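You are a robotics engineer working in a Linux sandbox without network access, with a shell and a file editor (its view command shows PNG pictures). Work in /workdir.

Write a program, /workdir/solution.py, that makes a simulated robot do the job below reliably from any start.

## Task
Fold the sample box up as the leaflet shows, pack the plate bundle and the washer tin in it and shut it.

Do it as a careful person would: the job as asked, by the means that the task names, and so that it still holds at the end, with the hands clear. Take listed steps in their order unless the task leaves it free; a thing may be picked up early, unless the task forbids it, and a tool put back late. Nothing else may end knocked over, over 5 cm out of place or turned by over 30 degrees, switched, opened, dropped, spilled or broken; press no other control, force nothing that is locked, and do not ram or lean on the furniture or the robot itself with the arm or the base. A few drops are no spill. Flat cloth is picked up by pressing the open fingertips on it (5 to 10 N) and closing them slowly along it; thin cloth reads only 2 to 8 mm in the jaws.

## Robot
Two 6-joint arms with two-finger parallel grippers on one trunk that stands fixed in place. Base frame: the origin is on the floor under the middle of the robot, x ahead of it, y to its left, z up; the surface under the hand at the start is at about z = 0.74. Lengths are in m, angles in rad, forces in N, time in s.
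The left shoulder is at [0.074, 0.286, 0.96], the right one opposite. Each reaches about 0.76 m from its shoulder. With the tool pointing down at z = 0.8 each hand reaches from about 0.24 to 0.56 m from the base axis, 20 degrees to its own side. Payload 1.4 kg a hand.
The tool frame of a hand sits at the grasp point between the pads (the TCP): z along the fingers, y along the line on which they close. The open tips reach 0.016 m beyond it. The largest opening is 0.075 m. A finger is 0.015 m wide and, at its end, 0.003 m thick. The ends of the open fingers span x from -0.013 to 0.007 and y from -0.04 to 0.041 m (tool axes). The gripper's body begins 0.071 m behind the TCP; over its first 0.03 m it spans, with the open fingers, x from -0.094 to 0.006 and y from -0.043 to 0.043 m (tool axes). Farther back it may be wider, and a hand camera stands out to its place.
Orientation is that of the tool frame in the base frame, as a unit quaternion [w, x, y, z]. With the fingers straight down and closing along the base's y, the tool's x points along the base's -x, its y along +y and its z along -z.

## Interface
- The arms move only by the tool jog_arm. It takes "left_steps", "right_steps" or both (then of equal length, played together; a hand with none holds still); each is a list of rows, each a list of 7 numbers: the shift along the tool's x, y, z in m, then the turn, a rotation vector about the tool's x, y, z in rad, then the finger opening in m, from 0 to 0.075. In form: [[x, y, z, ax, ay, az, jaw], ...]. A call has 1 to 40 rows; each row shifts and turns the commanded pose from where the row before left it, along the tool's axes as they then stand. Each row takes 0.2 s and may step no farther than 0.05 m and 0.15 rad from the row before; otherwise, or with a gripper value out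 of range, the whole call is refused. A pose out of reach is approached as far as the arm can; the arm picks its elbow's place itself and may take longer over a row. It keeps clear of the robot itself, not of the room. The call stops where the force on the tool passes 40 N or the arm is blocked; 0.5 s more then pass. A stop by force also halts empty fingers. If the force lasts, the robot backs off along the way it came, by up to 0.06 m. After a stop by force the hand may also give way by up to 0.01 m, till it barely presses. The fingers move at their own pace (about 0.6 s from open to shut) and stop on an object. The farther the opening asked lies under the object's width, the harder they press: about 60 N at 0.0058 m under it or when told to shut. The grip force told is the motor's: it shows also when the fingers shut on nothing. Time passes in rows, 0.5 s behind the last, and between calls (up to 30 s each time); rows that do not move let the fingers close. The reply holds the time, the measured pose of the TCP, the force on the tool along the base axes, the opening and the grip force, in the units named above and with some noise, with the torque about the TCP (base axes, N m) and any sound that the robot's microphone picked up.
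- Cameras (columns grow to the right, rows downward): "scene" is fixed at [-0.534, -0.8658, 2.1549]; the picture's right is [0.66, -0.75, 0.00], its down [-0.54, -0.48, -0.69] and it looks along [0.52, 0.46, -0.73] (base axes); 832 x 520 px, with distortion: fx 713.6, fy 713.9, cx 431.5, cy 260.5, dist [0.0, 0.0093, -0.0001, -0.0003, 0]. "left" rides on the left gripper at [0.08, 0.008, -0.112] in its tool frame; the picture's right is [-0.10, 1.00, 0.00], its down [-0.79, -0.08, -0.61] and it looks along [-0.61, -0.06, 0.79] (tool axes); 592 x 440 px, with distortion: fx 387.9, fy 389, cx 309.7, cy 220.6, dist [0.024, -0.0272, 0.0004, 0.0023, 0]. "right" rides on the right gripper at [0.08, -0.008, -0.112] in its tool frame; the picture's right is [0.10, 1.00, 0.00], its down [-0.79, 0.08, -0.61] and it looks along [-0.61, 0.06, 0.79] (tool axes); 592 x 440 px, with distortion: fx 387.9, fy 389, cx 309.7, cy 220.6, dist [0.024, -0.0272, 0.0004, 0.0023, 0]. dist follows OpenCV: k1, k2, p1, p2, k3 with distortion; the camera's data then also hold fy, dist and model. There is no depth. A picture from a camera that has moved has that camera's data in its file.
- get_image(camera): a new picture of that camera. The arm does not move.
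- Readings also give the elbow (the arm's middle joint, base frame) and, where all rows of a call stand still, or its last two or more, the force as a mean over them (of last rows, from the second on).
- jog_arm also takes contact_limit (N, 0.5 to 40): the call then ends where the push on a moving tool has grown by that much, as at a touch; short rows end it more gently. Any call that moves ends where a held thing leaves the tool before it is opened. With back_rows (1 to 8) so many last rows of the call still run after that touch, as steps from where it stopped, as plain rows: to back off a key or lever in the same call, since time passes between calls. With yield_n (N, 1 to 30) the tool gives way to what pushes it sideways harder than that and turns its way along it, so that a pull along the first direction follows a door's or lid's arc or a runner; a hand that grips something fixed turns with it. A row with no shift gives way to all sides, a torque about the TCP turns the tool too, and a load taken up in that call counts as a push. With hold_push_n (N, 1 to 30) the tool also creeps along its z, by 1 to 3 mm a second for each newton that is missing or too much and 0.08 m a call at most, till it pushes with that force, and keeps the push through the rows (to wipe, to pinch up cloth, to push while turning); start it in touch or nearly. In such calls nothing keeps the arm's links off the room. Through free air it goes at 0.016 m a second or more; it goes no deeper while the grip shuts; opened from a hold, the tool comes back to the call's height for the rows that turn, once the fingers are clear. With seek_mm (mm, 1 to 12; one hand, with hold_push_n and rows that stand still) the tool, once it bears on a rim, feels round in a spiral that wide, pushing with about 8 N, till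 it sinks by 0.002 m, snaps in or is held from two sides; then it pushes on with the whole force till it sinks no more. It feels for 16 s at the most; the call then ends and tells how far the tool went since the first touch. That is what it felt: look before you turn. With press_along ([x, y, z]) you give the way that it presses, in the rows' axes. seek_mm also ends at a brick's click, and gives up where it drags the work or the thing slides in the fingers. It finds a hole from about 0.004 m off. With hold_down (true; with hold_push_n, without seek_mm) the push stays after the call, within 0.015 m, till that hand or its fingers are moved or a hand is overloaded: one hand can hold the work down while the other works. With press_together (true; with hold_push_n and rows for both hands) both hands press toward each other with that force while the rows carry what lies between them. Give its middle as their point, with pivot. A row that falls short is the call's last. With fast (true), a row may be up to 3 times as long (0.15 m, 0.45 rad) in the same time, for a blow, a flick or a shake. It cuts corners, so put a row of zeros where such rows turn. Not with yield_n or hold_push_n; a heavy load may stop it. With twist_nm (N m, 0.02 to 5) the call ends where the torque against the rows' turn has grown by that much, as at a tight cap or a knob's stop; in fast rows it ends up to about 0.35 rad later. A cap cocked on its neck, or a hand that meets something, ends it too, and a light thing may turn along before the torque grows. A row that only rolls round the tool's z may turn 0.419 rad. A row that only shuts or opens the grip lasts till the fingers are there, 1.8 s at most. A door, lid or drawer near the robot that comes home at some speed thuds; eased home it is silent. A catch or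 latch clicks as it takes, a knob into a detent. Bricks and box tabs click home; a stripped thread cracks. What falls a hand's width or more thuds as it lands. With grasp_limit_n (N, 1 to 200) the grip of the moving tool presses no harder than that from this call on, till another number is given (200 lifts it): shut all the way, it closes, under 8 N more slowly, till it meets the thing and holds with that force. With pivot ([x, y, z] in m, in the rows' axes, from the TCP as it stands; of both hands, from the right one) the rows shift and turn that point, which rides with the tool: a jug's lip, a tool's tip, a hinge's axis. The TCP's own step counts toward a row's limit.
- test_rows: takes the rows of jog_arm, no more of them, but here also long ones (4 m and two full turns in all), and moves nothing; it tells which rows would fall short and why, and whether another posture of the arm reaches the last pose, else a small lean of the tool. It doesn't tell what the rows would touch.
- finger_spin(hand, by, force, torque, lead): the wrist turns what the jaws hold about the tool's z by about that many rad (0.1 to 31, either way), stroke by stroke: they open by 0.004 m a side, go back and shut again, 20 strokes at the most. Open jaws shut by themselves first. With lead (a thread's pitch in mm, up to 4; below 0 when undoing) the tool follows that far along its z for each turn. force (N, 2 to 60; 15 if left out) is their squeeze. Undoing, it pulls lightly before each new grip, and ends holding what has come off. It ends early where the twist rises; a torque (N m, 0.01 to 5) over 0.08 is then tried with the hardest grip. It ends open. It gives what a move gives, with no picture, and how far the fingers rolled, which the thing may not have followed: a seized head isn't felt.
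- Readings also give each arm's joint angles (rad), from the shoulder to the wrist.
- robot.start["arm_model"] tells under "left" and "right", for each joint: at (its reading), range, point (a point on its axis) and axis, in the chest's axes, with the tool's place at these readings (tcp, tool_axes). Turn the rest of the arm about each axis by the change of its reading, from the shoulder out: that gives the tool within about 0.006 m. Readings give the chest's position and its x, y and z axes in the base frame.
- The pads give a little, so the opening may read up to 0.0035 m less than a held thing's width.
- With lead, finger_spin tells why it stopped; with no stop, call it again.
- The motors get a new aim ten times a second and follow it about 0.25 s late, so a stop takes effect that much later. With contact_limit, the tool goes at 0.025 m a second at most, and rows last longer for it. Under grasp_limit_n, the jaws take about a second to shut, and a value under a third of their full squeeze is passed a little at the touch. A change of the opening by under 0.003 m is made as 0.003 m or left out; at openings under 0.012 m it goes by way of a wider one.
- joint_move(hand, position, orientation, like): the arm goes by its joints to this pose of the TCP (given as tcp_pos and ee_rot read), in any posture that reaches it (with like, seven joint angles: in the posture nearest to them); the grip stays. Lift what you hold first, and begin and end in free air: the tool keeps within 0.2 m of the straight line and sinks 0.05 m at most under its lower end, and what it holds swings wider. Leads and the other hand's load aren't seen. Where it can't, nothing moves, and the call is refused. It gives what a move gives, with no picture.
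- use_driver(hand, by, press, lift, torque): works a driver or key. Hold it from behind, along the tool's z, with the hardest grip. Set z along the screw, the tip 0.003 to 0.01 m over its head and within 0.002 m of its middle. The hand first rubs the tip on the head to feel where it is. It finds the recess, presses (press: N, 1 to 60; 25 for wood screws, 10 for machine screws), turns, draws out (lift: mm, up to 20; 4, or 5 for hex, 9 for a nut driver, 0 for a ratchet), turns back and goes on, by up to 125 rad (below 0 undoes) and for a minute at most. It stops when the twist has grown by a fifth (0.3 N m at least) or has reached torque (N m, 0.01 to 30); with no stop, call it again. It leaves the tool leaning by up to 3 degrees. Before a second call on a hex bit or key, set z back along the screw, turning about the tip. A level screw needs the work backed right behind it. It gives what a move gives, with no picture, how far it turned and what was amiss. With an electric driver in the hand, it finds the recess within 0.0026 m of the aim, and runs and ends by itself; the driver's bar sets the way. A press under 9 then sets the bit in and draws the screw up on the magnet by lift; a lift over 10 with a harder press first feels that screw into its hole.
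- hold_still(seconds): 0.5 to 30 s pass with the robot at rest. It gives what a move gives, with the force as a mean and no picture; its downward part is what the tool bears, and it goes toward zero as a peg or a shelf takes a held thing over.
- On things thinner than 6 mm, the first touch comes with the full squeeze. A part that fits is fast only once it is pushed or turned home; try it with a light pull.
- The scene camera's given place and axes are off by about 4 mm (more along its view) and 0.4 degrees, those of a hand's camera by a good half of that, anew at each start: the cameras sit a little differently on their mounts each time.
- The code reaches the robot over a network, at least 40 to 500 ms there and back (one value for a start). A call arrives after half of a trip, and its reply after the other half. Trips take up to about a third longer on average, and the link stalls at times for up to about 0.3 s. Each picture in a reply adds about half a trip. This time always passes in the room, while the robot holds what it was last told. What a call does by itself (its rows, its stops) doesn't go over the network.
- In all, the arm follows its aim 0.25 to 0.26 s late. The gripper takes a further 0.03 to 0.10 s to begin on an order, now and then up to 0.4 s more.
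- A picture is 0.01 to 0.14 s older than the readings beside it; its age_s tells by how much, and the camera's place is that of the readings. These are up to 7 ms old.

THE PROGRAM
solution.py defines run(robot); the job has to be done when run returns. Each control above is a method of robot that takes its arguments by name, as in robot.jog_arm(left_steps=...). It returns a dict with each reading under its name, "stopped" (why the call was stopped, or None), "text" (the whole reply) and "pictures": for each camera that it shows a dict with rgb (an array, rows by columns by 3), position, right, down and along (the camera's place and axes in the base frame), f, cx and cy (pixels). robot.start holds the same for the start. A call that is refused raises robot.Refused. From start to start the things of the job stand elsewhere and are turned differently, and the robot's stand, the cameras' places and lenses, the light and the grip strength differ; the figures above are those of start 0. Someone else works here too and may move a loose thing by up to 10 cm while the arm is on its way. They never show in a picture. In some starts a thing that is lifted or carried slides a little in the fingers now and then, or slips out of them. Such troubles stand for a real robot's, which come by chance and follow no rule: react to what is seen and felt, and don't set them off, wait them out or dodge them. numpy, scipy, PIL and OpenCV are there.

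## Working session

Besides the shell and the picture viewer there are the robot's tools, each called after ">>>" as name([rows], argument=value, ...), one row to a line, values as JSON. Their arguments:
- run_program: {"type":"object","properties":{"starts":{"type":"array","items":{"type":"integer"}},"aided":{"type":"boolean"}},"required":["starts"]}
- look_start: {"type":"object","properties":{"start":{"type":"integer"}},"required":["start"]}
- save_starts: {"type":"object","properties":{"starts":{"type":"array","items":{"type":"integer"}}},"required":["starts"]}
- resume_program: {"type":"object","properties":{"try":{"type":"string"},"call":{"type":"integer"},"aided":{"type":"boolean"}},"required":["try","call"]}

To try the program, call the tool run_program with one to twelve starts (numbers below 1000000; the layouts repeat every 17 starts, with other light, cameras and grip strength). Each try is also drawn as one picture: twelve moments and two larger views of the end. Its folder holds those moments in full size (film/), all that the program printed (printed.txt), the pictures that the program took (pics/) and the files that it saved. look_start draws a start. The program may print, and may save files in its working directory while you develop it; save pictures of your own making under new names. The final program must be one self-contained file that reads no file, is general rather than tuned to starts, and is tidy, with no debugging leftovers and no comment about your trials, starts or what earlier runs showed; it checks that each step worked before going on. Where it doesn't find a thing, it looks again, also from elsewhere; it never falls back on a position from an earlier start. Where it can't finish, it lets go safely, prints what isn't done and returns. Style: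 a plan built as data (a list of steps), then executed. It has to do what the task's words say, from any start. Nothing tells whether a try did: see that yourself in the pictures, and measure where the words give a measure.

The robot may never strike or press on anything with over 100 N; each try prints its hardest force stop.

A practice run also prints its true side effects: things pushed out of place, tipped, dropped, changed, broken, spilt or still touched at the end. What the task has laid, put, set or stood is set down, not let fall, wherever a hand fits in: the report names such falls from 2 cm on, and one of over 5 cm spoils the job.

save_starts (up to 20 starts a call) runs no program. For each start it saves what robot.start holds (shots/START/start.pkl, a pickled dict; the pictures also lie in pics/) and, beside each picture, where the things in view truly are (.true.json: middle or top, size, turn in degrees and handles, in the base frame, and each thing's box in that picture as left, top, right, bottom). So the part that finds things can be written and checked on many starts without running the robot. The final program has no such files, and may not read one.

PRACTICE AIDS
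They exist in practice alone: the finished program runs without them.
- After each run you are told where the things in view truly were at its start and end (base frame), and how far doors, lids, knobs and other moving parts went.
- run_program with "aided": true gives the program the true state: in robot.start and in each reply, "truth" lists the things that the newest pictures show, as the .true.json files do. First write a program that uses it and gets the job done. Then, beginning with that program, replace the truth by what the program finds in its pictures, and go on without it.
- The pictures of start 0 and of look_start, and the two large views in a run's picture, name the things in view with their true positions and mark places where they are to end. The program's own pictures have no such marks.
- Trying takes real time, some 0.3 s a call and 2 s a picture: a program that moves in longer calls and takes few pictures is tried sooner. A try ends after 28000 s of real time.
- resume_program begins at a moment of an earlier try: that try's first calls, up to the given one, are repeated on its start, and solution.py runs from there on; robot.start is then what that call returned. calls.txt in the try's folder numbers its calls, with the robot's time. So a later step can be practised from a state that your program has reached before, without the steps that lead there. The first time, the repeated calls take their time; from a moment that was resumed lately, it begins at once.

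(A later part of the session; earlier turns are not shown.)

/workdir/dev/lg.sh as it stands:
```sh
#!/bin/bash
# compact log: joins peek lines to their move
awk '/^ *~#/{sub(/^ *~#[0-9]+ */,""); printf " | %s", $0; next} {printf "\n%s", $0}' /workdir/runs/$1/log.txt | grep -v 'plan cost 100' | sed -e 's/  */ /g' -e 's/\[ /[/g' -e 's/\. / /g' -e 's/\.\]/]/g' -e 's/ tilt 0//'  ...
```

```bash
cd /workdir && cat src/09_strokes.py
```

```text
# ---------------------------------------------------------------- strokes
# A crease holds about 0.2 N m and springs back to six tenths of how far it was bent, so each is overfolded and held.
# No finger gets under a flat panel, so each is first cracked: held down while the rest of the blank is tipped up.

LEANS = np.arange(-0.7, 0.75, 0.1)
SLOW = 0.0035
HEEL = np.array([-0.094, 0, -0.071])
WALL = 0.0096


def on_panel(shape, name, along, out, depth=0.0):
    """A point of a panel, given from its crease's middle: along +x or +y, outward, and toward the inner face."""
    panel = PANELS[name]
    return apply(panel_poses(shape)[name], panel.hinge + along * np.abs(crease_axis(name)) + out * panel.out + depth * Z)


def panel_ways(shape, name):
    """The way toward a panel's far edge, and the way it moves when folded on."""
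    R = panel_poses(shape)[name][:3, :3]
    return R @ PANELS[name].out, R @ Z


def stances(closing, leans=LEANS, swivels=(0,), cants=(0,)):
    """Tool orientations that close along a level way: leaning in the fingers' plane, swivelled about the
    upright and canted sideways, each either way round, with how far they are from upright."""
    way, lean, swivel, cant = grid((1, -1), leans, swivels, cants).T[..., None]
    found = rot(swivel * Z) @ frame(-Z + 0 * way, np.cross(Z, closing) * way) @ rot(lean * Y) @ rot(cant * X)
    return found, (0.5 * lean ** 2 + 2 * cant ** 2 + 8 * swivel ** 2 * (np.ptp(swivels) < 1))[:, 0]


def edge_stances(out):
    found, costs = stances(out, swivels=(-0.1, 0, 0.1))
    return found, costs + 30 * np.maximum(0, found[:, 2, 0] - 0.35)


def any_stances():
    return stances(X, swivels=np.arange(0, 3.1, 0.26))


def above(key, height):
    return key._replace(point=key.point + height * Z, force=NONE, step=0.02, then=0)


def landing(key, height=0.07):
    """Keys that set the fingers down gently at a key."""
    return [above(key, height), above(key, 0.01), key._replace(force=NONE, step=SLOW, then=0), key]


def holding(point, panel, shape, force=22, jaw=0.05):
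    """Presses a panel on the table with the open fingers, while the box takes this shape."""
    keys = landing(Key(np.r_[point[:2], CARD], jaw, -force * Z))
    return Stroke(keys[:-1] + [keys[-1]._replace(shape=shape)], *any_stances(), (panel,), [keys[2], keys[0]])


def pinching(shape, wall, along, force):
    """Pinches a wall, sets it upright and presses the box down by it."""
    upright, thick, wide = {**shape, wall: 90}, *((WALL, 0.04) if wall == 'front wall' else (CARD, 0.06))
    key = Key(on_panel(upright, wall, along, width(wall) - 0.022, (thick - CARD) / 2), wide)
    shut = key._replace(jaw=thick - 0.002, shape=upright)
    keys = [above(key, 0.065), key, key._replace(jaw=0.03), key._replace(jaw=0.018), shut, shut, shut._replace(force=-force * Z)]
    return Stroke(keys, *stances(PANELS[wall].out), FRONT if wall == 'front wall' else (wall,), [shut, key._replace(jaw=0.04), above(key._replace(jaw=0.04), 0.065)])


def prying(shape, name, edge, along, end):
    """Cracks a crease of the flat blank: tips the blank up by a finger pressed against the opposite edge."""
    axis, out, length = crease_axis(edge), PANELS[edge].out, width(edge)

    def bent(angle):
        return {**shape, name: angle, edge: 0, 'held': name}

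    def key(angle, reach, force, step, then=0):
        point = on_panel(bent(angle), edge, along, reach, -CARD / 2)
        return Key(point, 0.045, force, out, (0.6 * np.radians(angle) - 0.15) * axis, bent(angle), step, then)

    def lifting(share, lift, step, then=0):
        outward, onward = panel_ways(bent(share * end), edge)
        return key(share * end, length, -6 * outward + lift * onward, step, then)

    keys = landing(key(0, length + 0.009, -3 * Z, 0.02, FEEL)) + [key(0, length, -2 * Z - 6 * out, 0.005)]
    keys += [lifting(0.08, 0.5, 0.003), lifting(0.35, 2, 0.007), lifting(0.7, 2, 0.007), lifting(1, 2, 0.007, 7),
             lifting(0.7, 0.6, 0.012), lifting(0.4, 0, 0.012), key(0.35 * end, length + 0.015, NONE, 0.012)]
    return (Stroke(keys + [above(keys[-1], 0.05)], *edge_stances(out), (edge, 'base')),
            holding(on_panel(bent(0), name, along, 0.021), name, bent(end), jaw=0.03))


def hoisting(shape, name, handle, along, spot, end):
    """Cracks a crease: tips the box up by a side that stands."""
    def bent(angle):
        return {**shape, name: angle, 'held': name}

    def grip(angle, depth=0.024):
        return on_panel(bent(angle), handle, along, width(handle) - depth)

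    def key(share, jaw, pull=0.0, depth=0.024, step=0.008, then=0):
        angle = share * end
        way = (grip(angle + 1) - grip(angle)) / np.radians(1)
        turn = panel_poses(bent(angle))[handle][:3, :3] @ rot(-np.pi / 2 * crease_axis(handle))
        return Key(grip(angle, depth), jaw, pull * (0.25 * way / (way @ way) + 0.4 * Z), NONE, rotvec(turn), bent(angle), step, then)

    keys = [key(0, 0.04, depth=-0.04, step=0.02), key(0, 0.04, step=0.02), key(0, 0.001), key(0, 0.001),
            key(0.35, 0.001, 1), key(0.7, 0.001, 1), key(1, 0.001, 0.7, then=7), key(0.65, 0.001, 0.3), key(0.3, 0.001),
            key(0.3, 0.04), key(0.3, 0.04), key(0.3, 0.04, depth=-0.04, step=0.02)]
    found, costs = stances(PANELS[handle].out)
    return (Stroke(keys, found, costs + max(38 - end, 0) / 2 + max(42 - end, 0) / 8, (handle,)),
            holding(on_panel(bent(0), name, *spot), name, bent(end), 20, 0.03))


def sweep_keys(bent, name, along, angles, lever, lean, jaws, finger):
    """A finger goes under a cracked panel's edge and leads it through these angles."""
    axis, out, keys = crease_axis(name), PANELS[name].out, []
    for angle in angles:
        outward, onward = panel_ways(bent(angle), name)
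        rise = np.arctan2(outward[2], outward @ out) % (2 * np.pi)
        tilt = np.interp(rise, [1.6, 2.2], [lean, 0])
        way = -outward if rise + tilt > np.pi / 2 else rot(-tilt * axis) @ -Z
        point = on_panel(bent(angle), name, along, width(name), -CARD / 2) + np.interp(rise, [0.4, 1, 1.6], [0.008, 0.015, 0.013]) * way
        push = np.interp(rise, [0.55, 1.1], [max(0.2 / lever, 3.6), 0])
        key = Key(np.maximum(point, [-1, -1, 0]), np.interp(angle, *jaws), (0.125 + 0.12 * angle / 135) / lever * onward - push * outward,
                  finger * out, -tilt * axis, bent(angle), 0.007)
        if not keys and angle < 40:
            keys = landing(key._replace(point=point * [1, 1, 0] + 0.012 * out, force=-2 * Z, step=0.02, then=FEEL))
            key = key._replace(point=point * [1, 1, 0], force=-Z - push * out, step=0.005)
        elif not keys:
            beside = key._replace(point=point + 0.012 * out)
            keys = [above(beside, 0.06), above(beside, 0)]
        keys.append(key)
    return keys


def sweeping(shape, name, along, end, press=0):
    """Folds a cracked panel over, presses on it and lets it come back."""
    start = max(shape[name], 5)
    keys = sweep_keys(lambda angle: {**shape, name: angle}, name, along, np.r_[start, np.linspace(start + 10, end, 11)],
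                      width(name), 0.2, ([70, 125], [0.045, 0.02]), 1)
    last = keys[-1]._replace(then=8)
    back = [key._replace(force=NONE) for key in keys[-1:-4:-1]]
    keys += [last._replace(force=-press * (Z + 0.25 * PANELS[name].out)) if press else last] + back + [above(back[-1], 0.06)]
    return Stroke(keys, *edge_stances(PANELS[name].out), (name, PANELS[name].parent))


def tucking(shape, ear, span, end=150):
    """Turns an ear of a standing side inward with the narrow edge of the shut fingers, low down; over this span of
    its angles the hand turns with it."""
    side = PANELS[ear].parent
    upward, along = np.sign(crease_axis(ear) @ PANELS[side].out), -0.017 * PANELS[side].out[0]

    def key(angle, force=0.0, depth=-0.0055, then=0):
        bent = {**shape, ear: angle}
        point = np.minimum(on_panel(bent, ear, along, 0.043, depth), [1, 1, 0.016])
        turn = np.radians(np.clip(angle, *span) - 90) * upward * Z
        return Key(point, 0.0, force * panel_ways(bent, ear)[1] * [1, 1, 0], NONE, turn, bent, 0.01, then)

    start = min(shape[ear], 90)
    first, last = key(start, depth=-0.028), key(0.58 * end, depth=-0.014)
    keys = [above(first, 0.06), first] + [key(angle, 3 if angle < 45 else 1.2) for angle in np.linspace(start + 10, end, 9)[:-1]]
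    keys += [key(end, 1.2, then=2), last, above(last, 0.06)]
    found, costs = stances(X, np.arange(-2, 3) * 0.15, np.arange(-2, 3) * 0.2, (-0.15, 0, 0.15, 0.3, -0.3))
    fingers = (rot(first.tilt) @ found)[:, :, 2]
    leading = [fingers @ PANELS[side].out * -1, fingers @ PANELS[ear].out * -1]
    costs = costs + sum(3 * np.maximum(0, 0.003 * span[0] - lead) for lead in leading) + 1 - np.ptp(span) / 102
    ahead = found[:, :, 0] @ PANELS[ear].out < 0
    return Stroke(keys, found[ahead], costs[ahead], (ear, side))


ROLL_PAUSE = -7


def rolling(shape, way):
    """Lifts the front wall by the inner wall's edge and rolls that over and down, till both lie between the fingers.
    A wall that has been rolled before and has sprung back is caught between the fingers from above."""
    def bent(angle):
        bend = max(angle - 90, 0) / 2
        return {**shape, 'front wall': angle - 2 * bend, 'wall top': bend, 'inner wall': bend}

    def key(point, jaw, force, state):
        return Key(np.r_[0.042 * way, point], jaw, np.array(force, float), Y, NONE, state, 0.007)

    def over(state, force, away=0.0):
        return key(on_panel(state, 'inner wall', 0, 0.037, -CARD / 2 - away)[1:], 0.055, force, state)

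    def astride(angle, push, away=0.0):
        state = {**shape, 'front wall': angle}
        return key(on_panel(state, 'front wall', 0, 0.044, -CARD / 2)[1:] + [0.045 - away, 0], 0.045, push * (Y - Z), state)

    start = sum(shape[name] for name in FRONT)
    if start < 70:
        keys = sweep_keys(bent, 'inner wall', 0.042 * way, np.r_[max(start, 6), np.linspace(start + 10, 90, 6)], 0.117, 0.45, ([25, 80], [0, 0.055]), -1)
    elif start < 120:
        keys = [above(over(shape, NONE, 0.015), 0.06), over(shape, NONE, 0.015), over(shape, (0, 1.5, -1))]
    else:
        first = astride(shape['front wall'], 1, 0.012)
        keys = [above(first, 0.08), first] + [astride(angle, 3.5) for angle in np.linspace(shape['front wall'], 90, 4)]
    keys += [over(bent(angle), force) for angle, force in ((120, (0, 3, -1.7)), (140, (0, 2.4, -3)), (160, (0, 1.5, -4.2))) if start < min(angle - 20, 120)]
    keys += [key(point, jaw, force, bent(angle)) for angle, point, jaw, force in (
        (180, (-0.039, min(0.058, keys[-1].point[2])), 0.055, (0, 0, -5.5)), (200, (-0.041, 0.042), 0.05, (0, -1, -6)),
        (230, (-0.044, 0.025), 0.044, (0, -2, -6)), (240, (-0.052, 0.018), 0.036, (0, -1, -3)), (245, (-0.061, 0.014), 0.03, NONE))]
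    free = key((-0.063, 0.02), 0.03, NONE, bent(270))
    found, costs = stances(Y, (-0.35, 0.35), (-0.08, 0, 0.08))
    used = (found[:, 2, 0] > 0) & (found[:, 0, 0] * way > 0)
    return Stroke(keys + [free, above(free, 0.07)], found[used], costs[used], FRONT + ('near front ear', 'far front ear'))


def latching(shape):
    """Presses the inner wall's two tabs home."""
    keys = []
    for x in (0.035, -0.035):
        key = Key(np.array([x, -0.0775, 0.059]), 0.0, -25 * Z, shape=shape)
        keys += [above(key, 0.035), key._replace(force=-3 * Z, step=0.005), key._replace(then=0.5), key._replace(force=NONE), above(key, 0.035)]
    return Stroke(keys, *stances(Y), FRONT)


def tipped(shape, angle, draw=0.0):
    """The shape with the tray tipped over its back edge, and drawn toward its front."""
    return {**shape, 'held': 'base', 'back wall': max(shape['back wall'], angle), 'moved': pose(p=-draw * Y) @ bending('back wall', -angle)}


def tilting(shape, along, start, top, draw):
    """Turns the tray over its back edge by a side, up to an angle and down onto its base. Once the lid lies on the
    table, that folds the back wall. To spare the wrist, the box is drawn toward its front for that."""
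    def key(angle, drawn=0.0, jaw=0.001, depth=0.027, step=0.006):
        bent = tipped(shape, angle, drawn)
        return Key(on_panel(bent, 'near side', along, width('near side') - depth), jaw, NONE, NONE, np.radians(top / 2 - angle) * X, bent, step)

    def pressing(angle, onward):
        return key(angle, draw)._replace(force=np.interp(angle, [0, 45, 90], [1, 2, 5]) * (onward * Y - Z))

    keys = [key(start, 0, 0.04, -0.04, 0.02), key(start, 0, 0.04, step=0.02), key(start), key(start), key(start, draw)]
    if top > start:
        keys += [pressing(angle, 0.3) for angle in np.linspace(start, top, 6)[1:-1]] + [pressing(top, 0.3)._replace(then=6)]
    keys += [pressing(angle, 0) for angle in np.linspace(top, 0, 5)[1:]] + [key(0), key(0, 0, 0.04), key(0, 0, 0.04), key(0, 0, 0.04, -0.04, 0.02)]
    return Stroke(keys, *stances(X, LEANS / 1.4), ('near side',))


def rocking(shape, spot, laid):
    """Presses the raised lid onto the table, which rocks the box over its back edge; it then takes the shape laid."""
    hold = holding(np.array(spot), 'lid', laid, jaw=0.035)
    arc = [Key(apply(panel_poses(bent)['lid'], np.r_[spot, CARD + 0.006]), 0.035, shape=bent, step=0.005)
           for bent in (tipped(shape, share * shape['back wall']) for share in (0, 0.35, 0.7))]
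    arc.insert(0, above(arc[0], 0.05)._replace(shape=shape))
    return hold._replace(keys=arc + [key._replace(shape=laid) for key in hold.keys[2:]], leave=hold.leave[:1] + arc[::-1])


def lid_at(shape, angle):
    """The shape with the lid turned this far from the table: the back wall goes first."""
    lid = max(shape['lid'], angle - 90)
    return {**shape, 'back wall': angle - lid, 'lid': lid}


def lid_key(shape, angle, push=None):
    """The shut fingers lead the lid near its front edge."""
    bent = lid_at(shape, angle)
    outward, onward = panel_ways(bent, 'lid')
    tilt = np.interp(angle, [90, 130], [0.3, 0])
    way = -outward if np.radians(angle) + tilt > np.pi / 2 else rot(-tilt * X) @ -Z
    point = on_panel(bent, 'lid', 0.025, width('lid') + CARD / 2, -CARD / 2) + np.interp(angle, [120, 150], [0.022, 0.035]) * way
    push = np.interp(angle, [80, 100, 150], [0.8, 1.6, 1.2]) if push is None else push
    return Key(point + 0.003 * Y * (angle < 150), 0.0, push * onward - np.interp(angle, [30, 70], [1.5, 0]) * outward, NONE, -tilt * X, bent, 0.012)


def shutting(shape):
    """One hand leads the lid down while the other pushes the flap in behind the front wall."""
    def flap_key(angle, flap, push, away=0.0):
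        bent = {**lid_at(shape, angle), 'flap': flap}
        return Key(on_panel(bent, 'flap', -0.02, 0.031, -0.0035 - away), 0.0, push * panel_ways(bent, 'flap')[1], NONE, NONE, bent, 0.008)

    loose = max(shape['flap'], 58)
    steps = [(135, loose, 0, 0.045), (150, loose, 0, 0.025), (150, loose, 0, 0.003), (152, 85, 2), (154, 106, 4), (159, 106, 4), (164, 106, 4), (167, 106, 4)]
    start = min(shape['back wall'] + shape['lid'], 122)
    lid = [lid_key(shape, angle) for angle in np.linspace(start, 124, 2 + int((124 - start) / 11))]
    behind = lid[0]._replace(point=lid[0].point + 0.02 * Y)
    lid, flap = [above(behind, 0.08), above(behind, 0)] + lid, [flap_key(*step) for step in steps]
    flap = [flap[0]._replace(shape=key.shape, step=0.02) for key in lid] + flap
    lid += [lid_key(shape, step[0]) for step in steps] + [lid_key(shape, *step) for step in ((169, 2), (175, 2.5), (180, 3), (180, 5), (180, 0))]
    lid.append(above(lid[-1], 0.06))
    away = [flap[-1]._replace(point=flap[-1].point + shift, force=NONE) for shift in ([0, -0.02, 0.012], [0, -0.04, 0.03])]
    flap += [away[min(i, 1)]._replace(shape={**key.shape, 'flap': 90}) for i, key in enumerate(lid[len(flap):])]
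    slopes, swings, rolls = grid((0.7, 0.8, 0.9), np.arange(-2, 3) * 0.25, np.arange(12) * np.pi / 6).T[..., None]
    pokes = frame(np.sin(slopes) * (rot(swings * Z) @ Y) - np.cos(slopes) * Z, Z) @ rot(rolls * Z)
    return (Stroke([key._replace(shape=other.shape) for key, other in zip(lid, flap)], *stances(Y, swivels=(-0.2, 0, 0.2)), ('lid', 'flap')),
            Stroke(flap, pokes, ((slopes - 0.8) ** 2 + 0.5 * swings ** 2)[:, 0], ('base',)))


def dragging(shape, move, spot, force=9):
    """Slides the box by the fingers' friction on a flat panel; move is its new pose in its own frame."""
    start, turn = np.r_[spot, CARD], rotvec(move[:3, :3])
    way = unit(apply(move, start) - start)
    end = Key(apply(move, start) + 0.003 * way, 0.05, -force * Z, NONE, turn, {**shape, 'moved': move}, 0.008)
    keys, pull = landing(Key(start, 0.05, -force * Z)), force * (0.55 * way - Z)
    return Stroke(keys + [keys[-1]._replace(force=pull), end._replace(force=pull), end, above(end, 0.004), above(end, 0.07)], *any_stances(), ('base', 'lid'))


def towing(shape, move):
    """Slides the tray by its front wall."""
    grip = pinching(shape, 'front wall', 0, 0)
    moved = [key._replace(point=apply(move, key.point), tilt=rotvec(move[:3, :3]), shape={**shape, 'moved': move}, step=0.008) for key in grip.leave]
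    return grip._replace(keys=grip.keys + moved, leave=())


def carrying(name, start, goal, turn, height):
    """Picks an item up at one place (x, y, yaw) and sets it down, turned by so much, at another."""
    item = ITEMS[name]
    pick = Key(np.r_[start[:2], 0.003], 0.075, NONE, NONE, -turn * Z, None, 0.006)
    put = Key(np.r_[goal[:2], height + 0.0035], 0.0, item.weight * Z, NONE, NONE, None, 0.004)
    loose = put._replace(jaw=item.across + 0.012, force=NONE)
    keys = [above(pick, 0.08), above(pick, 0.02), pick, above(pick, 0.08)._replace(jaw=0.0, force=put.force, step=0.012),
            above(put, 0.11)._replace(force=put.force), above(put, 0.012)._replace(force=put.force, step=0.012), put, loose, above(loose, 0.1)]
    return Stroke(keys, *stances(rot(goal[2] * Z) @ Y), (name,))
```

```bash
cd /workdir && W=170 dev/lg.sh 080_start15 | grep -v "^ fit" | cut -c1-170 | tail -62 | head -36; for r in 080_start7 080_start12; do W=170 dev/lg.sh $r | grep -v "^ fit" | grep -A7 "=== .*crack the far side" | cut -c1-170; done
```

```text
 
 plan cost 0.0 option 0 of 12 {'r': ([0.0, 0.0, -1.0], [-0.52, -0.86, -0.0]), 'l': ([-0.0, 0.0, -1.0], [0.7, -0.71, -0.0])} at [331.6 -89.8] 0.4s
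 #89 r aim [-10.7 -50.6 73 ] miss [-2 -0.8 0.5] F [0.2 -0.8 -0.7] w49.9
 #89 l aim [18.6 218.3 73 ] miss [0.7 0.3 1.1] F [-0.2 -0.3 -0.7] w49.9
 #92 200s cpu26 base [333.2 -90.5 9.5] err None tilt None
 
 plan cost 9.7 option 1 of 4 {'r': ([0.06, 0.56, -0.83], [0.08, 0.82, 0.56]), 'l': ([-0.11, -0.37, -0.92], [0.26, 0.88, -0.39])} at [333.2 -90.5] 0.6s
 #97 l aim [-107.5 -30 3.8] miss [1.7 -0.6 1.8] F [0.6 -0.5 18.5] w30.0
 ** #98 right hand out of reach, approached as far as the arm can: row 2 (row 2: the arm would meet the robot's body; short by 0
crack the far side: an arm was stopped: out of reach
 #103 l aim [-103.5 -20.8 33 ] miss [1.4 1.3 -3.2] F [-1.7 -2.6 -0.4] w30.0
 #104 l aim [-101.5 -13.2 62 ] miss [0.6 1.4 -2.9] F [-0.2 0.2 0.3] w30.0
 #105 l aim [-99.4 -5.6 91 ] miss [-0.3 0.3 -1.7] F [-1.2 -0.9 -0.5] w30.0
 #106 r aim [129.8 -38.8 93.5] miss [0.5 -0.1 1.3] F [-0.4 0.1 -0.1] w45.0
 #109 234s cpu28 base [334.3 -90.6 9.5] err None tilt None
 
=== #109 234s crack the far side attempt 1
 plan cost 10.5 option 1 of 4 {'r': ([0.06, 0.56, -0.83], [0.08, 0.82, 0.56]), 'l': ([-0.11, -0.37, -0.92], [0.26, 0.88, -0.39])} at [334.3 -90.6] 0.6s
 #114 l aim [-107.5 -30 3.8] miss [0.4 -1.1 2.1] F [-0.6 -0.3 18 ] w30.0
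 ** #115 right hand out of reach, approached as far as the arm can: row 2 (row 2: the arm would meet the robot's body; short by 0
crack the far side: an arm was stopped: out of reach
 #120 l aim [-104.3 -21.6 33.3] miss [0.7 1.2 -2.7] F [0.9 1.3 0.2] w30.0
 #121 l aim [-102.1 -14 62.3] miss [1.1 0.5 -2 ] F [-1.8 -1.4 -0.3] w30.0
 #122 l aim [-100 -6.4 91.2] miss [2.5 1.2 -3.3] F [-0.8 -1.5 0.4] w30.0
 #123 r aim [132 -39.4 98.2] miss [-0.2 0.1 1.2] F [0.5 0.8 -0.1] w45.0
 #126 267s cpu30 base [334.2 -90.6 9.4] err None tilt None
 
=== #126 267s crack the far side attempt 2
 plan cost 12.6 option 1 of 4 {'r': ([0.06, 0.56, -0.83], [0.08, 0.82, 0.56]), 'l': ([-0.13, -0.46, -0.88], [0.24, 0.84, -0.48])} at [334.2 -90.6] 0.6s
 plan cost 10.9 option 1 of 4 {'r': ([0.0, 0.48, -0.88], [0.0, 0.88, 0.48]), 'l': ([0.0, -0.48, -0.88], [0.0, 0.88, -0.48])} at [335 -90] 0.8s
 #131 l aim [-107.5 -30 4 ] miss [0.5 -1.2 1.8] F [0.1 0.7 16.2] w30.0
 ** #132 right hand out of reach, approached as far as the arm can: row 2 (row 2: the arm would meet the robot's body; short by 0
crack the far side: an arm was stopped: out of reach
 #137 l aim [-103.4 -20.5 32.9] miss [0.8 -0.4 -1.7] F [-0.9 -0.5 0 ] w30.0
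 #138 l aim [-100.7 -11.1 61.3] miss [0 0.4 -1.8] F [0.2 -0.8 -0.3] w30.0
 #139 l aim [-98.1 -1.6 89.6] miss [0.6 0.7 -2.2] F [-0.8 -1.3 -0.4] w30.0
=== #92 180s crack the far side attempt 0
 plan cost 0.2 option 2 of 4 {'r': ([0.0, -0.56, -0.83], [0.0, 0.83, -0.56]), 'l': ([0.06, 0.19, -0.98], [0.27, 0.94, 0.2])} at [401.4 89.3] 0.8s
 #97 l aim [-107.5 0 4.6] miss [2.1 1.9 -0.1] F [1.6 0.9 21.8] w29.9
 #98 r aim [150.8 0 1.1] miss [2.2 -0.4 3.1] F [0.3 2.4 9.5] w45.0
 #99 r aim [78.8 0 163.2] miss [-44.9 2.5 -13.8] F [1.5 1.4 -0.3] w45.0
 #101 r aim [148.5 0 118.9] miss [-1 2.3 -2.3] F [-1.1 -1.1 -0.1] w45.0
 #102 l aim [-107.5 0 74.6] miss [-0.9 0.2 -1.1] F [-0.1 -0.3 0.1] w29.9
 #105 223s cpu18 base [401.2 88.5 180.8] err None tilt None
--
=== #105 223s crack the far side attempt 1
 plan cost 0.7 option 2 of 4 {'r': ([0.0, -0.64, -0.76], [0.0, 0.76, -0.64]), 'l': ([0.06, 0.19, -0.98], [0.27, 0.94, 0.2])} at [401.2 88.5] 0.9s
 #109 l aim [-107.5 -0 4.6] miss [1.7 -0.2 0.2] F [0.6 -0.3 22.6] w29.9
 #110 r aim [150.8 -0 1.3] miss [0.2 -0.7 3.1] F [0.9 1.8 8 ] w45.0
 #111 r aim [67.4 -0 174.4] miss [-42.5 6.3 -16.3] F [-1.3 -1.5 0.2] w45.0
 #113 r aim [146.8 -0 124.7] miss [-2.8 2.7 -0.3] F [0 0.4 -1.6] w45.0
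 #114 l aim [-107.5 -0 74.6] miss [1.7 -0.4 -2.3] F [-1.1 1.2 0 ] w29.9
 #117 265s cpu20 base [401 88.7 180.6] err None tilt None
--
=== #117 265s crack the far side attempt 2
 plan cost 0.7 option 2 of 4 {'r': ([-0.06, -0.64, -0.76], [0.08, 0.76, -0.64]), 'l': ([0.03, 0.1, -1.0], [0.28, 0.96, 0.1])} at [401 88.7] 1.0s
 #121 l aim [-107.5 -0 3.8] miss [2 2.4 -0.1] F [3.1 0.2 23.7] w29.9
 #122 r aim [150.8 0 1.3] miss [1.3 0.1 3.1] F [1.4 2.8 9.3] w45.0
 #123 r aim [55.2 0 184.8] miss [0.3 2.6 -11 ] F [7.9 2.4 -0.1] w45.5
 #125 r aim [145.1 0 130.5] miss [-2.6 0.8 -1.2] F [-0.9 -1 -1.3] w45.0
 #126 l aim [-107.5 -0 73.8] miss [0.6 1.2 1.1] F [0.5 0.5 0.1] w29.9
 #129 308s cpu22 base [401.3 90.3 180.2] err None tilt None
=== #47 90s crack the far side attempt 0
 plan cost 0.3 option 2 of 4 {'r': ([0.0, -0.56, -0.83], [0.0, 0.83, -0.56]), 'l': ([0.06, 0.19, -0.98], [0.27, 0.94, 0.2])} at [405.3 97.3] 0.8s
 #52 l aim [-107.5 0 4.6] miss [1 1.3 0.8] F [0.6 -0.1 20.9] w30.1
 #53 r aim [150.8 0 1.1] miss [0.1 -1.1 -0.9] F [0.2 0.6 0.1] w45.1
 #54 r aim [78.8 0 159.2] miss [-4.3 0.4 -4 ] F [5.9 2.5 0.8] w45.4
 #56 r aim [148.5 0 114.9] miss [-0.1 -0.2 0.9] F [0.1 0.1 0 ] w45.1
 #57 l aim [-107.5 0 74.6] miss [-2.4 0.8 -0.5] F [1.4 -0.5 0.2] w30.1
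 #60 132s cpu12 base [406.8 97.2 178.2] err None tilt None
```

```bash
cd /workdir && cat src/02_body.py src/07_plan.py
```

```text
# ---------------------------------------------------------------- the robot's shape, as balls (x, y, z, radius)

def row_of_balls(a, b, r0, r1, n):
    return np.linspace(np.r_[a, r0], np.r_[b, r1], n)


UPPER_ARM = row_of_balls([0, 0, 0.09], [0, 0, 0.264], 0.042, 0.042, 5)
FOREARM = np.vstack([row_of_balls([0, 0, 0.01], [0.05, 0, 0.06], 0.045, 0.04, 3),
                     row_of_balls([0.09, 0, 0.06], [0.245, 0, 0.06], 0.033, 0.038, 6)])
WRIST = np.array([[0.025, 0, 0.04, 0.035], [0.074, 0, 0.055, 0.036], [0.074, 0, 0.075, 0.036]])
PALM = np.vstack([row_of_balls([-0.044, 0, -0.185], [-0.044, 0, -0.115], 0.034, 0.034, 4),
                  row_of_balls([0.005, 0, -0.124], [0.065, 0, -0.122], 0.009, 0.009, 5), [[0.088, 0, -0.122, 0.018]]]
                 + [row_of_balls([-0.082, y, -0.085], [-0.006, y, -0.085], 0.016, 0.016, 4) for y in (-0.03, 0, 0.03)])
FINGER = np.vstack([row_of_balls([0.003, 0.002, 0.013], [0.0, 0.008, -0.064], 0.003, 0.009, 9),
                    row_of_balls([-0.004, 0.002, 0.013], [-0.036, 0.005, -0.032], 0.003, 0.006, 7),
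                    row_of_balls([-0.048, 0.007, -0.046], [-0.086, 0.008, -0.062], 0.007, 0.009, 4), [[-0.025, 0.007, -0.055, 0.01]]])


def as_balls(points, radius=0.0):
    return np.concatenate([points, np.full(points.shape[:-1] + (1,), radius)], -1)


def placed(T, balls):
    P = apply(T, balls[:, :3])
    return np.concatenate([P, np.broadcast_to(balls[:, 3:], P.shape[:-1] + (1,))], -1)


def hand_balls(jaw):
    finger = FINGER + [0, jaw / 2, 0, 0]
    return np.vstack([finger, finger * [1, -1, 1, 1], PALM])


def arm_balls(hand, q, jaw):
    F = chain(hand, q)
    return np.concatenate([placed(F[6], hand_balls(jaw)), placed(F[3], WRIST), placed(F[2], FOREARM), placed(F[1], UPPER_ARM)], -2)


def ball_gap(A, B):
    """The least distance between two sets of balls."""
    a, b = A[..., :3], B[..., :3]
    d = (a * a).sum(-1)[..., None] + (b * b).sum(-1)[..., None, :] - 2 * a @ np.swapaxes(b, -1, -2)
    return (np.sqrt(np.maximum(d, 0)) - A[..., 3:] - B[..., None, :, 3]).min((-1, -2))


def block_gaps(balls, T, half):
    """The distance of each ball from a block with this pose and these half sizes."""
    d = np.abs((balls[..., :3] - T[:3, 3]) @ T[:3, :3]) - half
    return np.linalg.norm(np.maximum(d, 0), axis=-1) + np.minimum(d.max(-1), 0) - balls[..., 3]


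def trunk_gap(balls):
    shelf = block_gaps(balls, pose(p=[0, 0, 0.865]), [0.16, 0.45, 0.028]).min(-1)
    mast = (np.hypot(balls[..., 0] + 0.02, balls[..., 1]) - np.where(balls[..., 2] < 0.86, 0.13, 0.06) - balls[..., 3]).min(-1)
    return np.minimum(shelf, mast)


# ---------------------------------------------------------------- the table and what stands on it

class Room:
    """A map of the table: its near edge, the low things on it and the tall ones at the back, which lean away."""

    CELL = 0.005
    XS, YS = np.arange(0.05, 0.95, CELL), np.arange(-0.8, 0.8, CELL)
    POINTS = grid(XS, YS, [TABLE])

    def __init__(self):
        self.edge, self.items = 0.0, {}
        self.tall = self.distances(self.POINTS[:, 0].reshape(len(self.XS), -1) > 0.45)
        self.low = np.ones_like(self.tall)

    def distances(self, taken):
        return distance_transform_edt(~taken) * self.CELL if taken.any() else np.ones(taken.shape)

    def from_blank(self, box):
        return self.distances((panel_at(apply(inv(box), self.POINTS)) >= 0).reshape(len(self.XS), -1))

    def draw(self, sights, box):
        """Makes the map from pictures: a spot is free if one of them shows wood there."""
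        def cells(values):
            return np.reshape(values, (len(self.XS), -1))

        def cleaned(mask, size):
            return cv2.morphologyEx(mask.astype(np.uint8), cv2.MORPH_OPEN, np.ones((size, size), np.uint8)) > 0

        plain, seen = (np.array([pick(layer(s), s.pixels(self.POINTS)) for s in sights]) for layer in (lambda s: s.layers['plain'], lambda s: s.free))
        wood = cleaned(cells(plain.min(0) < -0.5), 3)
        rows = wood[:, wood.sum(0) > 20]
        self.edge = np.percentile(self.XS[rows.argmax(0)], 15)
        free = wood | (self.from_blank(box) < 0.015) | (self.XS < self.edge + 0.02)[:, None]
        for name in self.items:
            free |= cells(block_gaps(as_balls(self.POINTS), *self.item_block(name)) < 0.02)
        taken = cleaned(~free, 5)
        white = cells(np.maximum(plain, 0).sum(0) > 0.6 * seen.sum(0))
        self.tall = self.distances(np.maximum.accumulate(cleaned(taken & white, 7), 0))
        self.low = self.distances(taken)

    def item_block(self, name):
        return on_table(self.items[name]) @ pose(p=0.008 * Z), np.array([ITEMS[name].length / 2, ITEMS[name].across / 2, 0.008])

    def lookup(self, field, x, y):
        return pick(field, np.stack([y - self.YS[0], x - self.XS[0]], -1) / self.CELL)

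    def gap(self, balls):
        """The least distance of some balls from what stands on the table for good."""
        x, y, height, radius = np.moveaxis(balls - [0, 0, TABLE, 0], -1, 0)
        tall = np.maximum(0.9 * self.lookup(self.tall, x - 0.45 * height, y), height - 0.28)
        return (np.minimum(tall, np.maximum(self.lookup(self.low, x, y), height - 0.045)) - radius).min(-1)

    def item_gap(self, balls, but=()):
        gaps = [block_gaps(balls, *self.item_block(name)).min(-1) for name in self.items if name not in but]
        return np.min(gaps, 0) if gaps else np.ones(balls.shape[:-2])


# ---------------------------------------------------------------- choosing how to hold the hands, and how to get there

Key = namedtuple('Key', 'point jaw force finger tilt shape step then', defaults=(NONE, NONE, NONE, None, 0.02, 0))
Key.__doc__ = """A moment of a stroke, in the box's frame: where the finger on the side `finger` ends (or the middle between
both), the force exerted, a turn added to the hand's stance, the box's shape by then, the length of a row on the way there,
and how many seconds to stay (or FEEL: to take the height felt there as the table's)."""
FEEL = -1
Stroke = namedtuple('Stroke', 'keys stances costs touches leave', defaults=((), ()))
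Stroke.__doc__ = """Keys, the stances to choose from with their costs, what the fingers may touch, and the keys to let go with."""

GAZE = unit([-0.45, 0, 0.9])
PARK = {h: Aim(tips_at(frame(-Z, -X - 0.6 * SIDE[h] * Y), np.array([0.28, 0.5 * SIDE[h], 0.98])), 0.075) for h in SIDE}
IMPOSSIBLE = 100


def key_across(stance, key):
    return key.jaw / 2 * np.sign(stance[..., 1] @ key.finger)


def key_pose(box, stance, key):
    R = rot(key.tilt) @ stance
    lowest_corner = np.maximum(0.008 * R[..., 2:, 0], -0.002 * R[..., 2:, 0])
    return box @ tips_at(R, key.point + lowest_corner * Z, key_across(stance, key)) * [1, np.linalg.det(box), 1, 1]


def strain(gap, wanted):
    return 3 * np.maximum(0, 1 - gap / wanted) ** 2 + IMPOSSIBLE * (gap < 0)


class Planner:
    """Knows what stands in the arms' way. With a whim it also chooses what is not quite the best, to try something new."""

    def __init__(self, rig, room):
        self.rig, self.belief, self.room = rig, rig.belief, room
        self.whim, self.dice = 0.0, np.random.default_rng(0)

    def room_gap(self, balls):
        return np.minimum(self.room.gap(balls), trunk_gap(balls) - 0.008)

    def work_gap(self, balls, box, shape=None, touches=()):
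        """The gap to table, box and items; the finger ends may touch, and whole fingers the things named."""
        index, count = np.arange(balls.shape[-2]), len(FINGER)
        ends = (index < 2 * count) & (FINGER[index % count, 2] > -0.004) & bool(touches)
        gap = np.minimum((balls[..., ~ends, 2] - balls[..., ~ends, 3] - TABLE).min(-1), self.room.item_gap(balls, touches))
        lowest = (balls[..., 2] - balls[..., 3]).reshape(-1, len(index)).min(0)
        for name, (T, half) in zip(PANELS, panel_blocks(box, shape or self.belief.shape)):
            used = ~(index < 2 * count if name in touches else ends) & (lowest < T[2, 3] + np.abs(T[2, :3]) @ half + 0.03)
            if used.any():
                gap = np.minimum(gap, block_gaps(balls[..., used, :], T, half).min(-1))
        return gap

    def free_gap(self, balls):
        gaps = [self.work_gap(balls, self.belief.box(), {**self.belief.shape, 'held': name}) for name in self.belief.rests]
        return np.min([self.room_gap(balls)] + gaps, 0)

    def resting(self, hand):
        return self.belief.body(hand, self.rig.q[hand], self.rig.aim[hand].jaw)

    def rate(self, hand, stroke, box, keep=40):
        """The best stances for a stroke, their costs, and the arm's shape at each key, as it is and as it is commanded."""
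        poses = np.stack([key_pose(box, stroke.stances, key) for key in stroke.keys], 1)
        q, margin = self.belief.joints(hand, poses)
        extra, share = lead(hand, q, np.array([box[:3, :3] @ key.force for key in stroke.keys]), END)
        asked = q + extra
        spare = np.minimum(asked - LIMITS[:, 0], LIMITS[:, 1] - asked).min(-1)
        cost = stroke.costs + 8 * (1 - share.min(1)) ** 2 + strain(np.minimum(margin, spare + 0.1).min(1) - 0.04, 0.2)
        cost += IMPOSSIBLE * any(key.force[2] < -8 and apply(box, key.point)[0] < self.room.edge + 0.008 for key in stroke.keys)
        cost += self.whim * self.dice.random(len(cost))
        fit = np.argsort(cost)[:5 * keep]
        room, work, shapes = 1.0, 1.0, []
        for i, key in enumerate(stroke.keys):
            balls, ahead = arm_balls(hand, ik(hand, poses[fit, i])[0], key.jaw), arm_balls(hand, asked[fit, i], key.jaw)
            room = np.minimum(room, np.minimum(self.room_gap(balls), trunk_gap(ahead) - 0.006))
            work = np.minimum(work, self.work_gap(balls, box, key.shape, stroke.touches))
            shapes.append(np.concatenate([balls, ahead], 1).astype(np.float32))
        cost = cost[fit] + strain(room, 0.025) + strain(work, 0.008)
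        best = np.argsort(cost)[:keep]
        return stroke.stances[fit[best]], cost[best], np.stack(shapes, 1)[best]

    def choose(self, strokes, box, worst=IMPOSSIBLE):
        """The cost and the stances of {hand: stroke}. A second hand stays at its last key if it is one that lets go later;
        else both go in step."""
        (hand, stroke), *rest = strokes.items()
        stances, costs, shapes = self.rate(hand, stroke, box)
        if not rest or costs.min() >= worst:
            return costs.min(), {hand: stances[costs.argmin()]}
        others, other_costs, other_shapes = self.rate(*rest[0], box, 80)
        if rest[0][1].leave:
            count = len(stroke.keys)
            shapes, other_shapes = shapes[:, [0, -1, *range(count)]], other_shapes[:, [0, 0] + [-1] * count]
        bounds = costs[:, None] + other_costs + strain(ball_gap(shapes[:, None, ::4, ::7], other_shapes[:, ::4, ::7]).min(-1) - 0.004, 0.026)
        best = worst, None
        for i, j in zip(*np.unravel_index(np.argsort(bounds, None)[:200], bounds.shape)):
            if bounds[i, j] < best[0]:
                cost = costs[i] + other_costs[j] + strain(ball_gap(shapes[i], other_shapes[j]).min() - 0.004, 0.026)
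                best = min(best, (cost, {hand: stances[i], OTHER[hand]: others[j]}), key=lambda b: b[0])
        return best

    def best_of(self, options, box):
        """The cost, the strokes and the stances of the best of [{hand: stroke}]."""
        best = IMPOSSIBLE, None, None
        for strokes in options:
            cost, stances = self.choose(strokes, box, best[0])
            if cost < best[0]:
                best = cost, strokes, stances
            if best[0] < 0.4:
                break
        return best

    def aim(self, stance, key):
        box = self.belief.box()
        force = box[:3, :3] @ key.force
        if key.point[2] < 0.004 and apply(box, key.point)[0] < self.room.edge + 0.004:
            force = force * [1, 1, 0]
        return Aim(key_pose(box, stance, key), key.jaw, force, END + self.belief.sense * key_across(stance, key) * Y, key.step)

    def viewpoints(self, hand, target, views, jaw, other):
        """The poses from which a hand's camera looks at a point, for views as in CALIBRATIONS, their postures and costs."""
        azimuths, distances, leans, cants = views.T[..., None]
        R = frame(-Z + 0 * leans, rot(azimuths * SIDE[hand] * Z) @ X) @ rot(leans * Y) @ rot(cants * SIDE[hand] * X)
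        T = pose(R, target - distances * (R @ GAZE) - R @ self.belief.lens(hand)[:3, 3])
        q, margin = self.belief.joints(hand, T)
        balls = arm_balls(hand, ik(hand, T)[0], jaw)
        cost = strain(margin - 0.05, 0.2) + strain(self.free_gap(balls) - 0.015, 0.03)
        if other:
            cost += strain(ball_gap(balls, arm_balls(OTHER[hand], ik(OTHER[hand], other.pose)[0], other.jaw)) - 0.02, 0.06)
        return T, q, cost

    def viewpoint(self, hand, target, view, other):
        """A free aim close to that of a view."""
        changes = grid(np.arange(-4, 5) * 0.25, [0, 0.04, 0.08, 0.13], [-0.15, 0, 0.15, 0.3], [0])
        T, _, cost = self.viewpoints(hand, target, changes + view, 0.075, other)
        cost += changes ** 2 @ [1, 40, 6, 0]
        return Aim(T[cost.argmin()], 0.075) if cost.min() < IMPOSSIBLE else PARK[hand]

    def slack(self, hand, paths, jaw, other):
        """By how much each path is clearer than it has to be; toward its ends it need be no clearer than they are."""
        balls = self.belief.body(hand, paths, max(jaw, self.rig.aim[hand].jaw))
        gaps = np.minimum(self.free_gap(balls), ball_gap(balls, other))
        share, wanted = np.linspace(0, 1, gaps.shape[-1]), 0.045 if self.rig.carrying == hand else 0.025
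        ends = np.minimum(wanted, gaps[..., [0, -1]] - 0.2 * np.abs(gaps[..., [0, -1]])) - wanted
        return (gaps - wanted + 0.002 - ends[..., :1] * ramp(share, 0.25, 0) - ends[..., 1:] * ramp(share, 0.75, 1)).min(-1)

    def route(self, hand, goal, jaw):
        """Postures that lead clear of everything to the goal, straight or by way of one between; None if there are none."""
        start, other, share = self.rig.q[hand], self.resting(OTHER[hand]), np.linspace(0, 1, 25)[:, None]
        if ball_gap(self.belief.body(hand, goal, jaw), other) < 0.003:
            return None
        if self.slack(hand, start + share * (goal - start), jaw, other) > 0:
            return [start, goal]
        best = -0.012, None
        for spread in (0.15, 0.25, 0.35, 0.5, 0.7):
            vias = (start + goal) / 2 + spread * (self.dice.normal(size=(30, 6)) * [0.7, 0.7, 0.7, 1, 0.7, 0.7] + [0, -1, 0, 0, 0, 0])
            vias = np.clip(vias, LIMITS[:, 0] + 0.15, LIMITS[:, 1] - 0.15)
            vias = vias[ik(hand, fk(hand, vias))[1] > 0.1, None]
            slack = self.slack(hand, start + ramp(share, 0, 0.5) * (vias - start) + ramp(share, 0.5, 1) * (goal - vias), jaw, other)
            best = max(best, (slack.max(), [start, vias[slack.argmax(), 0], goal]), key=lambda b: b[0])
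            if best[0] > 0:
                break
        return best[1]

    def travel(self, aims):
        """Brings the hands to {hand: aim}: together if the straight ways are free, else one after the other."""
        rig, legs = self.rig, list(aims.items())
        if len(aims) == 2:
            paths = joint_paths({h: [rig.q[h], self.belief.joints(h, aim.pose)[0]] for h, aim in legs})
            if all(self.slack(h, paths[h], aim.jaw, self.belief.body(OTHER[h], paths[OTHER[h]], 0.075)) > 0 for h, aim in legs):
                return rig.swing(paths, aims)
        aside = OTHER[legs[0][0]]
        for order in (legs, legs[::-1], [(aside, PARK[aside])] + legs):
            for hand, aim in order:
                if rig.aim[hand] is not aim:
                    postures = self.route(hand, self.belief.joints(hand, aim.pose)[0], aim.jaw)
                    if postures is None:
                        break
                    rig.swing(joint_paths({hand: postures}), {hand: aim})
            else:
                return
        raise Failure('a hand finds no free way')
```

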